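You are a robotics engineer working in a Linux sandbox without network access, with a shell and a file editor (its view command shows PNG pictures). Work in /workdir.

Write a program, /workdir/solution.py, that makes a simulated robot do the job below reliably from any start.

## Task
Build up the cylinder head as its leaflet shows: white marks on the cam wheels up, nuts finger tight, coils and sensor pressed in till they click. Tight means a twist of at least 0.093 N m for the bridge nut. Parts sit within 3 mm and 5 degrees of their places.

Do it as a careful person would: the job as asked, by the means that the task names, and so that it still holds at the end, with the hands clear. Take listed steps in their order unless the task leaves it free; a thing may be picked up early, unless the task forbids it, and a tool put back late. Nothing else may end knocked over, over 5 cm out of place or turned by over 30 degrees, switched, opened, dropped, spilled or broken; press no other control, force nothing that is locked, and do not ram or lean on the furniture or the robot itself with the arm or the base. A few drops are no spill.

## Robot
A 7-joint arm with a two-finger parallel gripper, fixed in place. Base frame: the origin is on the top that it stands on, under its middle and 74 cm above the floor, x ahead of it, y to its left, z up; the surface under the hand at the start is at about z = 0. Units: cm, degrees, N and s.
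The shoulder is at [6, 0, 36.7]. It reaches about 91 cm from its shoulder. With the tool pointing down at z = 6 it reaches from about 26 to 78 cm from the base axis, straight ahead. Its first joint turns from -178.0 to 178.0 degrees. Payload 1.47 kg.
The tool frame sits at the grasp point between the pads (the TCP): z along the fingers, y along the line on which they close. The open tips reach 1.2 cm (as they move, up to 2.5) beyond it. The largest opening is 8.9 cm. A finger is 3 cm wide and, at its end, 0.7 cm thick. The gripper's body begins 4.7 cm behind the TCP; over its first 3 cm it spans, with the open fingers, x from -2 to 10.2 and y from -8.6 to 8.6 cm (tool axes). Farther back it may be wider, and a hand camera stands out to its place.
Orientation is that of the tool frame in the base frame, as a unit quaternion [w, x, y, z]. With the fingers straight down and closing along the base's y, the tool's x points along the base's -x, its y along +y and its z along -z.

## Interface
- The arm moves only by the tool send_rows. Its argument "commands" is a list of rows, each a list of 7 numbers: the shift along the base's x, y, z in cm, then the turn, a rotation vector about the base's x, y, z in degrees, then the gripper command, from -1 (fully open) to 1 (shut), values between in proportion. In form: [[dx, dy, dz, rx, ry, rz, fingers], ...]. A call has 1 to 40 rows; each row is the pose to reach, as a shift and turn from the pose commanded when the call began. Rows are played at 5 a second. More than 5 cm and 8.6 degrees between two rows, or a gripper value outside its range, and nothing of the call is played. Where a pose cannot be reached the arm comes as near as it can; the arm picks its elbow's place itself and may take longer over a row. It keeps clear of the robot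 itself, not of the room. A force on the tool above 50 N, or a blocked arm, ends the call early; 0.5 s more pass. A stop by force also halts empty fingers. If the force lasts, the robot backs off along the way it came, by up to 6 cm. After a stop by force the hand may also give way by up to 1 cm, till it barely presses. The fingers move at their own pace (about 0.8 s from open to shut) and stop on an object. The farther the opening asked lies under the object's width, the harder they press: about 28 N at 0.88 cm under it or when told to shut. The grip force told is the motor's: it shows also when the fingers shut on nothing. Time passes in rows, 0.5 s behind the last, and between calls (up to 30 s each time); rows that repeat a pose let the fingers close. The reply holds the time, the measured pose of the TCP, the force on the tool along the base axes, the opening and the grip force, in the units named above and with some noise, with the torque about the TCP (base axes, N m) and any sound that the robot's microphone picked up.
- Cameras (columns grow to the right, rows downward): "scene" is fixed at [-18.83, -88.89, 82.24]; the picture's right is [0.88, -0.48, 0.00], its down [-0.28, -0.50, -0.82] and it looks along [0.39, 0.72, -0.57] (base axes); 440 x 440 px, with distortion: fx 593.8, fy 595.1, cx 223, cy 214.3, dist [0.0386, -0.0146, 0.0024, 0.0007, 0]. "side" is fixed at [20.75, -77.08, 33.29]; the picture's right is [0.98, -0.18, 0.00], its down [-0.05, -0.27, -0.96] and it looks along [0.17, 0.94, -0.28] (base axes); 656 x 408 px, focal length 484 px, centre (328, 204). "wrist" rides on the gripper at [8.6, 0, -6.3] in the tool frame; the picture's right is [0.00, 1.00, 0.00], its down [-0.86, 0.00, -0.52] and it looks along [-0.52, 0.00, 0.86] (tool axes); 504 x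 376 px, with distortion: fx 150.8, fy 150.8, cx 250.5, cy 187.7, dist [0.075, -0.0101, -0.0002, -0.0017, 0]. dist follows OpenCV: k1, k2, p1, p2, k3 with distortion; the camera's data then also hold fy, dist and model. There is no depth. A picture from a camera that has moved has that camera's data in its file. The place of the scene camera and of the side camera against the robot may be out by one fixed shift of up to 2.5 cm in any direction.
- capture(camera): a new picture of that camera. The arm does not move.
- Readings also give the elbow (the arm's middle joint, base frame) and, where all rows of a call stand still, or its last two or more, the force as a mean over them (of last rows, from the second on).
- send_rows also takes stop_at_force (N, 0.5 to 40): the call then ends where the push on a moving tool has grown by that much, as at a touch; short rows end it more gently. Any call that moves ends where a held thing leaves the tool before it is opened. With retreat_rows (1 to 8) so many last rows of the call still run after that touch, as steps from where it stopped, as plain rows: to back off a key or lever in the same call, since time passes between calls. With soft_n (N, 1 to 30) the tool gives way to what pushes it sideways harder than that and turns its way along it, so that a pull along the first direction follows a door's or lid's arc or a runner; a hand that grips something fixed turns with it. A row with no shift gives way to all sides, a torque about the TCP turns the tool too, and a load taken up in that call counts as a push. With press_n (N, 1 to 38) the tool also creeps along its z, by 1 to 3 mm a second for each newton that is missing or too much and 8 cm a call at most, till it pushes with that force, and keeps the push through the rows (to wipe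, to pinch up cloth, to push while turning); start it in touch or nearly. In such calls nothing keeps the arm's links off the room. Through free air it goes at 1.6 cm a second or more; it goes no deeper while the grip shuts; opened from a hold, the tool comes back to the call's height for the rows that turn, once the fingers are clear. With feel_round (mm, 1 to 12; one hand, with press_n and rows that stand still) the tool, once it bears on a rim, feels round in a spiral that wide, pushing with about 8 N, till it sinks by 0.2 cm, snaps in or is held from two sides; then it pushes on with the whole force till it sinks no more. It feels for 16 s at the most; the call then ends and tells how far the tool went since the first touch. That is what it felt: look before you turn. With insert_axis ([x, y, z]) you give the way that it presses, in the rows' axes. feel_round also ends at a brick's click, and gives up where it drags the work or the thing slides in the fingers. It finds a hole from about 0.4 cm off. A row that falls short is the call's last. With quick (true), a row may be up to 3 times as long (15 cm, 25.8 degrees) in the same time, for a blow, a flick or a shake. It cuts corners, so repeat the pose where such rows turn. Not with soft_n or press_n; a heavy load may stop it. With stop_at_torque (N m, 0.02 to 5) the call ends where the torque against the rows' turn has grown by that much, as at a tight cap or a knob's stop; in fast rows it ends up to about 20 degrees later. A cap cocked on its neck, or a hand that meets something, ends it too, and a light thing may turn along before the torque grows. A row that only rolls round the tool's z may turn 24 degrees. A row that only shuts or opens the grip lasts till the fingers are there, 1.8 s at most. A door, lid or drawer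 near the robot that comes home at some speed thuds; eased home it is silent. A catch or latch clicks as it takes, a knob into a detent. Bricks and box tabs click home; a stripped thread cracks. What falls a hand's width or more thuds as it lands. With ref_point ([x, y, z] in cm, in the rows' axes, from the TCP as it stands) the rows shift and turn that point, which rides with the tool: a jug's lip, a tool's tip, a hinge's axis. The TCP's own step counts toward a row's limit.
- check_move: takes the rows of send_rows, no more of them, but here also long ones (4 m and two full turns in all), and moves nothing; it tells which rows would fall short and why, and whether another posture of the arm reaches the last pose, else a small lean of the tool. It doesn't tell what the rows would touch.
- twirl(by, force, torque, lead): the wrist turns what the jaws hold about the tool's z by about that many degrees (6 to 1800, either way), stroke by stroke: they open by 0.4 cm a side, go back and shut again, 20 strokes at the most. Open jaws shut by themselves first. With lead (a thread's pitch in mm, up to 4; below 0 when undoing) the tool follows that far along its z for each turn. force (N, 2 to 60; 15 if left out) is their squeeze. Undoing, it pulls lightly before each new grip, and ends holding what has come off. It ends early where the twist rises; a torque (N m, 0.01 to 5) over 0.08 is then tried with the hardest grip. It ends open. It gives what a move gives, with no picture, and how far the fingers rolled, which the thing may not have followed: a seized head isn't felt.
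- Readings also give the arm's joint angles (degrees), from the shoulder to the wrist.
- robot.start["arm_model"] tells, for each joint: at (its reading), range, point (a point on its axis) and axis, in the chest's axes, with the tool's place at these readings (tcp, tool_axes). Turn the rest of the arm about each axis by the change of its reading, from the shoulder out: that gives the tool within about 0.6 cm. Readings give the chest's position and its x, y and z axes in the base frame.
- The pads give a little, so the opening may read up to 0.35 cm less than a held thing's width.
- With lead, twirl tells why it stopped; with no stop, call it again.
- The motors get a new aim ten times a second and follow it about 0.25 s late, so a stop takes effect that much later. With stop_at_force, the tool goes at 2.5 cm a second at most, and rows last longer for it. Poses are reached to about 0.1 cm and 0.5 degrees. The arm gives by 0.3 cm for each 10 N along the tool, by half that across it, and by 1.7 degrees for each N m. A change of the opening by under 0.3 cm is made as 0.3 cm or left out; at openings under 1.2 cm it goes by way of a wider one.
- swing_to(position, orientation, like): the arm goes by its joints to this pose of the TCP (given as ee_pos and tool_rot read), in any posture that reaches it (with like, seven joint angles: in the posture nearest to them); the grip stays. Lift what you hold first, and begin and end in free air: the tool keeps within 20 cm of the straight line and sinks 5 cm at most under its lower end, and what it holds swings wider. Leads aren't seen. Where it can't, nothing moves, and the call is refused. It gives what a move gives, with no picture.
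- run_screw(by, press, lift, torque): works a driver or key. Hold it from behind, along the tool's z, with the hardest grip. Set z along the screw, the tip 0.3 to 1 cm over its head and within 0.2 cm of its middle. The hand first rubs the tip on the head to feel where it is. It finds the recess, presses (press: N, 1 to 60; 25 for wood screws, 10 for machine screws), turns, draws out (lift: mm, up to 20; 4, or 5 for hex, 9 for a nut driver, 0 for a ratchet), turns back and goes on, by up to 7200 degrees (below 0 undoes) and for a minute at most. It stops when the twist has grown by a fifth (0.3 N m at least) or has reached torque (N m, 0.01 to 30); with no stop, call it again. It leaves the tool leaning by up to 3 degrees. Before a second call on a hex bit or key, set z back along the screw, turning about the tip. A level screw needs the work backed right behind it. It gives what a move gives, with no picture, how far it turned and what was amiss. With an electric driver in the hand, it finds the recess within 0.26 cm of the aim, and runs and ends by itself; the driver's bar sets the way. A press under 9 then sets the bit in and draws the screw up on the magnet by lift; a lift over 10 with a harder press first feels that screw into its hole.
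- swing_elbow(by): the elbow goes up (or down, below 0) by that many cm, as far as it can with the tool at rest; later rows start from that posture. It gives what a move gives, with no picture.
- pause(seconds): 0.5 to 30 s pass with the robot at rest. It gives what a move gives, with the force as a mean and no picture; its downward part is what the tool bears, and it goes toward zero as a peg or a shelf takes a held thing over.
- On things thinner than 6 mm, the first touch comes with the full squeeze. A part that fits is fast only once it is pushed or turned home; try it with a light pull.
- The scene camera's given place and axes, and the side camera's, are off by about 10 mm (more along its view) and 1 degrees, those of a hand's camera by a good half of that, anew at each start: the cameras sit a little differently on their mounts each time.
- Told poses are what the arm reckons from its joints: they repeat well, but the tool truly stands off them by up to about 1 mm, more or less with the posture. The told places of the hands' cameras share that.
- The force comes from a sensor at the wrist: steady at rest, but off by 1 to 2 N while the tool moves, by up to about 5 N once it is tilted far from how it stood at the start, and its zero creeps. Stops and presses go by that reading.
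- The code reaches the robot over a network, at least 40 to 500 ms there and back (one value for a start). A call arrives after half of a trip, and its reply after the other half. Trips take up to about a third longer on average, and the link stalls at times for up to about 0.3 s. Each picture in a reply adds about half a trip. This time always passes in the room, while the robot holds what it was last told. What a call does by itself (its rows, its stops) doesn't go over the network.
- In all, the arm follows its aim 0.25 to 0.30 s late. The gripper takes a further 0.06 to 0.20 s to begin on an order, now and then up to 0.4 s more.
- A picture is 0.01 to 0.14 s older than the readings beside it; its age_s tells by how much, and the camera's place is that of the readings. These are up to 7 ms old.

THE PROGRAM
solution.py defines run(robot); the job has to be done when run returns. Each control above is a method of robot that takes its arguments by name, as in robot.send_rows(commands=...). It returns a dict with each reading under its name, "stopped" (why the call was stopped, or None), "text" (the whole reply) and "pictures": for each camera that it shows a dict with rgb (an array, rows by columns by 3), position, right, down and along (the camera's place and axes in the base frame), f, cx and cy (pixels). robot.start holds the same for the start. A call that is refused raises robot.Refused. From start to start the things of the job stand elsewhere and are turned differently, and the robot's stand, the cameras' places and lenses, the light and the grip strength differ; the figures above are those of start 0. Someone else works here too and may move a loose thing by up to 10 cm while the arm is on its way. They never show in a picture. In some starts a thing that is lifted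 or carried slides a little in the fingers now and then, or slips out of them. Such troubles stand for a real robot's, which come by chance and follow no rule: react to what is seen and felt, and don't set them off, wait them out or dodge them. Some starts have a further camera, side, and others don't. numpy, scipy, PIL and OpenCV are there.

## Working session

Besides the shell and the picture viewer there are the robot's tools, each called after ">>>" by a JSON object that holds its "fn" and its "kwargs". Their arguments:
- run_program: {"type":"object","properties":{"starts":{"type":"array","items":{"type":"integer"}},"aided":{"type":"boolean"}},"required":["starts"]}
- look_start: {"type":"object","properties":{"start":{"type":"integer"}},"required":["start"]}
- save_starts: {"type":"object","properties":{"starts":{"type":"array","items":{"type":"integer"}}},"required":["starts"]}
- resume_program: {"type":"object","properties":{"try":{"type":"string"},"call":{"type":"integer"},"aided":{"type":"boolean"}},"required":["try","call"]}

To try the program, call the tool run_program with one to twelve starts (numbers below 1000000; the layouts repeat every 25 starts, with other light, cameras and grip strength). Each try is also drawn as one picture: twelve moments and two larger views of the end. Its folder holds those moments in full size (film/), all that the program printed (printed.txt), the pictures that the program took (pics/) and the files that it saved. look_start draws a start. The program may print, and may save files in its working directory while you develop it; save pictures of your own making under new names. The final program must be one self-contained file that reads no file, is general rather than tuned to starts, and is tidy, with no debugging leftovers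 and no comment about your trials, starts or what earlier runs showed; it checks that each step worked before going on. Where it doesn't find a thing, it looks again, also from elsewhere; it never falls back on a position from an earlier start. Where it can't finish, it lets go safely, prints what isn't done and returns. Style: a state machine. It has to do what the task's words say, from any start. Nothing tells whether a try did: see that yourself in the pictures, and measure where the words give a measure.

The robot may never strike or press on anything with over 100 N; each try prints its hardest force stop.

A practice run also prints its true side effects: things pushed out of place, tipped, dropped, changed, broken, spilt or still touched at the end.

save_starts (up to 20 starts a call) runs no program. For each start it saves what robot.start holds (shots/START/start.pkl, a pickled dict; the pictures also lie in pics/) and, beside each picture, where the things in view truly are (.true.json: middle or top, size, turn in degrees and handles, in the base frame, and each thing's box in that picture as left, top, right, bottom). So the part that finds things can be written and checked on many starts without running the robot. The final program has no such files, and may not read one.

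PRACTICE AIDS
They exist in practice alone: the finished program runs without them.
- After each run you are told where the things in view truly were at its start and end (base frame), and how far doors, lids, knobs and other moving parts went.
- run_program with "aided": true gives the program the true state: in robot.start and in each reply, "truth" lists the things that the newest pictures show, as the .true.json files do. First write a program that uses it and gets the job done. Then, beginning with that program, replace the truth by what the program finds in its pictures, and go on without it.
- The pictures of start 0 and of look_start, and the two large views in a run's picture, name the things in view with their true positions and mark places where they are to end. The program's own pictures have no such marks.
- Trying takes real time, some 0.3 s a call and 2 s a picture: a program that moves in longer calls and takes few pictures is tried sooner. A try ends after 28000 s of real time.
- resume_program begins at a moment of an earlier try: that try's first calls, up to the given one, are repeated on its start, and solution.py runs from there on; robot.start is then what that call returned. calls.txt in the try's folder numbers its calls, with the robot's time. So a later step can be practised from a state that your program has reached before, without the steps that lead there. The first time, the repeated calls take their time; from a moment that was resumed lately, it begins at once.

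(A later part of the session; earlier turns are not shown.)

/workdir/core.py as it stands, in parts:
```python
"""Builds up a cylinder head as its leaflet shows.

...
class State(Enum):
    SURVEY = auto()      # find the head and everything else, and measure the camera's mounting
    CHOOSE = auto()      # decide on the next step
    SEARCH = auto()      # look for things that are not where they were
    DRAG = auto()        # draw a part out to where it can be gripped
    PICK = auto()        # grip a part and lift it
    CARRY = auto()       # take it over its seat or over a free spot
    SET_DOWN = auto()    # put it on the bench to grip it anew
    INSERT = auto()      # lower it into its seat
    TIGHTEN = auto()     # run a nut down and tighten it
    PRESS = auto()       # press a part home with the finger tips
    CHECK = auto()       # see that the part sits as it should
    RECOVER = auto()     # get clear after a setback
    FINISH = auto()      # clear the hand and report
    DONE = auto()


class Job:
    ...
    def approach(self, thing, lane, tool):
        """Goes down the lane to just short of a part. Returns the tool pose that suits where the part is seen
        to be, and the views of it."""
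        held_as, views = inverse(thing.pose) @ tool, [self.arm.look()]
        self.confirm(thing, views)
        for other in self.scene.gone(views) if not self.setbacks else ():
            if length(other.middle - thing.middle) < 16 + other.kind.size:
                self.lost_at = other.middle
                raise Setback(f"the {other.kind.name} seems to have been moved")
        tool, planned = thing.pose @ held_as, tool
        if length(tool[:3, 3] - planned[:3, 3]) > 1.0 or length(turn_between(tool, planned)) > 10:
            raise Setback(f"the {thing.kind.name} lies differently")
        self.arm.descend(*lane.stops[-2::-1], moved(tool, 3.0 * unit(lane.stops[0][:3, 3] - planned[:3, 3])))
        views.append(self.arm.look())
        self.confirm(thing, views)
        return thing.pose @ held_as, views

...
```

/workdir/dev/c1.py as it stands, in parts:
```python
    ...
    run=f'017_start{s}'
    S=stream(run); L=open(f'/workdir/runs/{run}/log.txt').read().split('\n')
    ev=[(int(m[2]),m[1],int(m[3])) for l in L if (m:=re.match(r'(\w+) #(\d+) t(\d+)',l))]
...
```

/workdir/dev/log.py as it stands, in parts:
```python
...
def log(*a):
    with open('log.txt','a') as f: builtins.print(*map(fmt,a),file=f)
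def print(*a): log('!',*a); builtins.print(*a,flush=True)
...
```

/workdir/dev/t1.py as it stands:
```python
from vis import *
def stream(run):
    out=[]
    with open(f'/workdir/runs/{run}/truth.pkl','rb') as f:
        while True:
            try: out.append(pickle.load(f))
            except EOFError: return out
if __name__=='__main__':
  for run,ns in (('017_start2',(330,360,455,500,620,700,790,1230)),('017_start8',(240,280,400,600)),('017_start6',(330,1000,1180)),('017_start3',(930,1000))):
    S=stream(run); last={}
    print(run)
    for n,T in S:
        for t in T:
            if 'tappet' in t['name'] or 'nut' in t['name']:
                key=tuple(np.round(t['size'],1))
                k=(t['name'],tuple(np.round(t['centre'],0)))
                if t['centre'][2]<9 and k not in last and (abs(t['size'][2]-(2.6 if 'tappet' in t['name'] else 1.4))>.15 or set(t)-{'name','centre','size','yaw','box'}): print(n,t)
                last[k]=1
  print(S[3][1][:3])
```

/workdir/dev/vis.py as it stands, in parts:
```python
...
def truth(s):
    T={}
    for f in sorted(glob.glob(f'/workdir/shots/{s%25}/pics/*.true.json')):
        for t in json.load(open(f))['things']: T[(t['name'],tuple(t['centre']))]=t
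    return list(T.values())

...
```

```bash
cd /workdir && cat runs/022_start0/log.txt | sed 's/\[[^]]*\] \([0-9N]\)/\1/g' | cut -c1-110; grep shut runs/022_start0/log.txt
```

```text
start 667 1007.00 | 0.90 1.30 2 | 0.92 3.19 3
 open 683 1026.10 | 0.79 1.77 2 | 0.80 3.70 3
   shut False 6.29 [-14.31 -4.27 11.13] [-14.31 -4.22 11.11] None
 held 687 1031.10 | 0.80 1.76 2 | 0.79 3.79 3
 turned0 to 0 690 1033.60 | 0.78 0.21 0 | 0.75 3.82 3
    [1.00 1.70 -0.30]
 free 693 1036.50 | 0.74 0.39 0 | 0.77 3.86 3
after 697 1041.00 | 0.91 -0.00 0 | 0.91 3.32 3
 open 713 1060.00 | 0.73 -0.98 0 | 0.82 2.89 3
   shut False 6.29 [-14.30 4.28 11.06] [-14.21 4.20 11.02] None
 held 717 1065.00 | 0.76 -0.97 0 | 0.87 4.15 4
 turned1 to 0 720 1067.60 | 0.76 -0.94 0 | 0.78 -0.04 0
    [-0.40 1.10 -0.30]
 free 723 1070.60 | 0.78 -0.88 0 | 0.83 0.31 0
after 727 1075.90 | 0.90 -0.09 0 | 0.92 0.73 0
 open 743 1095.80 | 0.78 0.21 0 | 0.76 1.38 0
   shut False 6.29 [-14.30 -4.23 11.07] [-14.30 -4.22 11.07] None
 held 747 1100.80 | 0.76 0.11 0 | 0.77 1.40 0
 turned0 to 4 750 1103.30 | 0.76 4.14 4 | 0.79 1.45 0
    [-0.30 0.60 -0.30]
 free 753 1106.30 | 0.77 5.16 5 | 0.79 1.45 0
after 757 1110.90 | 0.90 4.58 5 | 0.91 1.05 0
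 open 773 1130.00 | 0.81 4.97 5 | 0.79 1.35 0
   shut False 6.24 [-14.30 -4.23 11.09] [-14.30 -4.21 11.09] None
 held 777 1134.90 | 0.78 4.82 5 | 0.79 1.46 1
 turned0 to 0 780 1137.50 | 0.78 0.17 0 | 0.73 1.52 1
    [-0.20 -0.80 -0.40]
 free 783 1140.50 | 0.78 0.40 1 | 0.75 1.35 1
after 787 1145.00 | 0.90 0.10 1 | 0.87 1.10 1
 open 803 1164.30 | 0.76 -0.53 1 | 0.86 0.39 1
   shut False 6.29 [-14.33 4.18 11.16] [-14.37 4.18 11.18] None
 held 807 1169.50 | 0.76 -0.54 1 | 0.83 0.40 1
 turned1 to -4 810 1172.00 | 0.76 -0.55 1 | 0.79 -3.83 4
    [1.00 1.60 -0.20]
 free 813 1175.10 | 0.77 -0.49 1 | 0.83 -4.57 5
after 817 1179.90 | 0.91 0.26 1 | 0.92 -4.27 5
 open 833 1199.00 | 0.77 -0.52 1 | 0.84 -4.45 5
   shut False 6.29 [-14.30 4.21 11.06] [-14.30 4.19 11.06] None
 held 837 1204.40 | 0.74 -0.55 1 | 0.83 -4.75 5
 turned1 to 0 840 1207.00 | 0.73 -0.45 1 | 0.81 -0.15 0
    [-1.00 -0.20 -0.10]
 free 843 1210.10 | 0.71 -0.43 1 | 0.81 -0.36 0
after 847 1214.80 | 0.87 0.20 1 | 0.88 0.02 0
 open 863 1233.80 | 0.76 0.74 1 | 0.78 0.69 0
   shut False 6.29 [-14.32 -4.23 11.09] [-14.32 -4.21 11.09] None
 held 867 1238.60 | 0.75 0.64 1 | 0.76 0.67 0
 turned0 to -5.5 870 1241.10 | 0.78 -5.54 6 | 0.75 0.51 0
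    [0.30 2.20 -0.30]
 free 873 1244.30 | 0.78 -5.61 6 | 0.74 0.51 0
after 877 1248.90 | 0.87 -5.90 6 | 0.88 0.14 0
 open 893 1268.30 | 0.79 -5.51 6 | 0.80 0.60 0
   shut False 6.24 [-14.29 -4.17 11.11] [-14.37 -4.21 11.15] None
 held 897 1273.60 | 0.73 -5.97 6 | 0.80 0.61 0
 turned0 to 0 900 1276.10 | 0.76 -0.27 0 | 0.82 0.69 0
    [-3.00 1.50 -0.10]
 free 903 1279.10 | 0.76 -1.02 1 | 0.77 0.72 0
after 907 1283.60 | 0.90 -1.95 1 | 0.89 0.02 0
 open 923 1303.00 | 0.78 -2.42 1 | 0.83 -0.59 0
   shut False 6.29 [-14.32 4.18 11.05] [-14.31 4.20 11.15] None
 held 927 1307.90 | 0.78 -2.58 1 | 0.83 -0.41 0
 turned1 to 2 930 1310.50 | 0.75 -2.45 1 | 0.83 1.75 2
    [-1.00 -0.30 -0.40]
 free 933 1313.80 | 0.76 -2.41 1 | 0.81 1.80 2
after 937 1318.30 | 0.88 -1.97 1 | 0.92 2.14 2
 open 953 1337.50 | 0.77 -2.65 1 | 0.82 1.62 2
   shut False 6.29 [-14.35 4.12 11.12] [-14.35 4.18 11.11] None
 held 957 1342.50 | 0.74 -2.71 1 | 0.83 1.57 2
 turned1 to 0 960 1345.10 | 0.77 -2.63 1 | 0.84 0.14 0
    [0.30 1.00 -0.10]
 free 963 1348.10 | 0.77 -2.60 1 | 0.81 1.11 1
after 967 1352.70 | 0.91 -1.91 1 | 0.93 1.21 1
   shut False 6.29 [-14.31 -4.27 11.13] [-14.31 -4.22 11.11] [0.10 0.90 -0.20] None
   shut False 6.29 [-14.30 4.28 11.06] [-14.21 4.20 11.02] [-0.20 0.90 -0.40] None
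   shut False 6.29 [-14.30 -4.23 11.07] [-14.30 -4.22 11.07] [-0.20 1.30 -0.60] None
   shut False 6.24 [-14.30 -4.23 11.09] [-14.30 -4.21 11.09] [-0.40 0.70 -0.10] None
   shut False 6.29 [-14.33 4.18 11.16] [-14.37 4.18 11.18] [-0.20 0.70 0.20] None
   shut False 6.29 [-14.30 4.21 11.06] [-14.30 4.19 11.06] [-0.50 0.60 -0.20] None
   shut False 6.29 [-14.32 -4.23 11.09] [-14.32 -4.21 11.09] [-0.30 0.80 0.40] None
   shut False 6.24 [-14.29 -4.17 11.11] [-14.37 -4.21 11.15] [-3.10 2.00 -0.40] None
   shut False 6.29 [-14.32 4.18 11.05] [-14.31 4.20 11.15] [-0.50 0.30 0.10] None
   shut False 6.29 [-14.35 4.12 11.12] [-14.35 4.18 11.11] [-0.10 0.40 0.10] None
```

```bash
cd /workdir/dev && cat > c5.py <<'E'
from t1 import *
import re,collections
C=collections.Counter()
for s in range(25):
    for t in truth(s): C[(t['name'],t.get('tilt',0))]+=1
print(sorted(k+(v,) for k,v in C.items() if k[1]>0))
for run in sorted(glob.glob('/workdir/runs/01[79]_start*')):
    run=run.split('/')[-1]; S=stream(run); H={tuple(np.round(t['centre'][:2])) for n,T in S for t in T if t['name']=='cylinder head'}
    L=[l.strip() for l in open(f'/workdir/runs/{run}/log.txt') if 'not where' in l or 'been moved' in l or 'differently' in l or 'gone' in l]
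    print(run,len(H),[re.sub('! |pick: |the |is |seems to have ','',l)[:34] for l in L][:7])
R=collections.defaultdict(list)
for f in sorted(glob.glob('/workdir/runs/017_start*/log.txt')):
    for l in open(f):
        if m:=re.match(r'  plan \w+ (\w+)',l): kind=m[1]
        if m:=re.match(r'  confirm (\S+) (\S+)',l): R[kind].append((float(m[1]),float(m[2])))
for k,v in R.items(): v=np.array(v); print(k,len(v),'edges',np.sort(v[:,0])[:12],np.median(v[:,0]),'col',np.sort(v[:,1])[:6])
E
python3 c5.py
```

```text
[('exhaust camshaft', 1, 14), ('exhaust camshaft', 2, 1), ('exhaust camshaft', 5, 7), ('exhaust camshaft', 6, 2), ('exhaust camshaft', 9, 1), ('inlet camshaft', 1, 17), ('inlet camshaft', 5, 5), ('inlet camshaft', 7, 2), ('inlet camshaft', 16, 1)]
017_start0 1 ['coil been moved', 'gone coil [56.6 -15.65 7.21]', 'coil been moved', 'gone coil [56.5 -15.59 7.19]']
017_start1 1 ['coil been moved', 'gone coil [33.3 -13.38 7.31]']
017_start2 1 ['gone coil [45.1 13.86 1.40]']
017_start3 1 []
017_start4 1 ['coil been moved']
017_start5 1 []
017_start6 1 ['coil been moved']
017_start7 1 []
017_start8 1 []
017_start9 1 []
019_start40 1 []
019_start41 1 []
019_start42 1 []
019_start43 1 []
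019_start44 1 []
019_start45 1 []
019_start46 1 []
019_start47 1 []
019_start48 1 []
019_start49 1 []
tappet 184 edges [0.34 0.35 0.36 0.36 0.37 0.41 0.42 0.43 0.46 0.46 0.51 0.51] 0.92 col [0.49 0.56 0.59 0.69 0.8  0.81]
inlet 18 edges [0.49 0.54 0.54 0.55 0.57 0.58 0.59 0.6  0.6  0.62 0.62 0.63] 0.61 col [0.76 0.79 0.79 0.81 0.82 0.84]
exhaust 26 edges [0.44 0.53 0.55 0.56 0.56 0.57 0.58 0.59 0.59 0.6  0.61 0.61] 0.625 col [0.78 0.8  0.8  0.81 0.81 0.82]
bridge 38 edges [0.64 0.68 0.69 0.73 0.74 0.75 0.76 0.76 0.76 0.76 0.77 0.78] 0.835 col [0.79 0.79 0.83 0.87 0.9  0.92]
nut 67 edges [0.57 0.57 0.57 0.58 0.6  0.61 0.61 0.62 0.62 0.63 0.63 0.64] 0.7 col [0.75 0.78 0.78 0.8  0.82 0.82]
sensor 10 edges [0.55 0.56 0.58 0.59 0.63 0.64 0.67 0.68 0.69 0.69] 0.635 col [0.5  0.85 0.85 0.95 0.95 0.96]
coil 12 edges [0.58 0.59 0.61 0.61 0.63 0.63 0.67 0.69 0.69 0.71 0.73 0.75] 0.65 col [0.9  0.94 0.96 0.96 0.99 1.  ]
```

```bash
cd /workdir && ls && wc -l src/*.py && cat build.sh && ls runs | tail -30
```

```text
__pycache__
build.sh
core.py
dev
pics
runs
shots
solution.py
src
start0
v
    20 src/00_head.py
   211 src/10_geometry.py
   130 src/20_robot.py
   232 src/30_things.py
   125 src/40_view.py
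   116 src/50_fit.py
   188 src/55_search.py
   141 src/60_paths.py
   226 src/62_grips.py
    62 src/63_scene.py
   158 src/64_plans.py
    64 src/65_viewpoints.py
   130 src/70_arm.py
   417 src/80_job.py
  2220 total
#!/bin/bash
# build.sh [extra dev file]  -> solution.py
cd /workdir; cat src/*.py > core.py; cat core.py $@ > solution.py; python3 -m py_compile solution.py && wc -l solution.py
015_start14
015_start26
015_start27
015_start32
015_start37
016_start0
017_start0
017_start1
017_start2
017_start3
017_start4
017_start5
017_start6
017_start7
017_start8
017_start9
018_start1
019_start40
019_start41
019_start42
019_start43
019_start44
019_start45
019_start46
019_start47
019_start48
019_start49
020_start0
021_start0
022_start0
```

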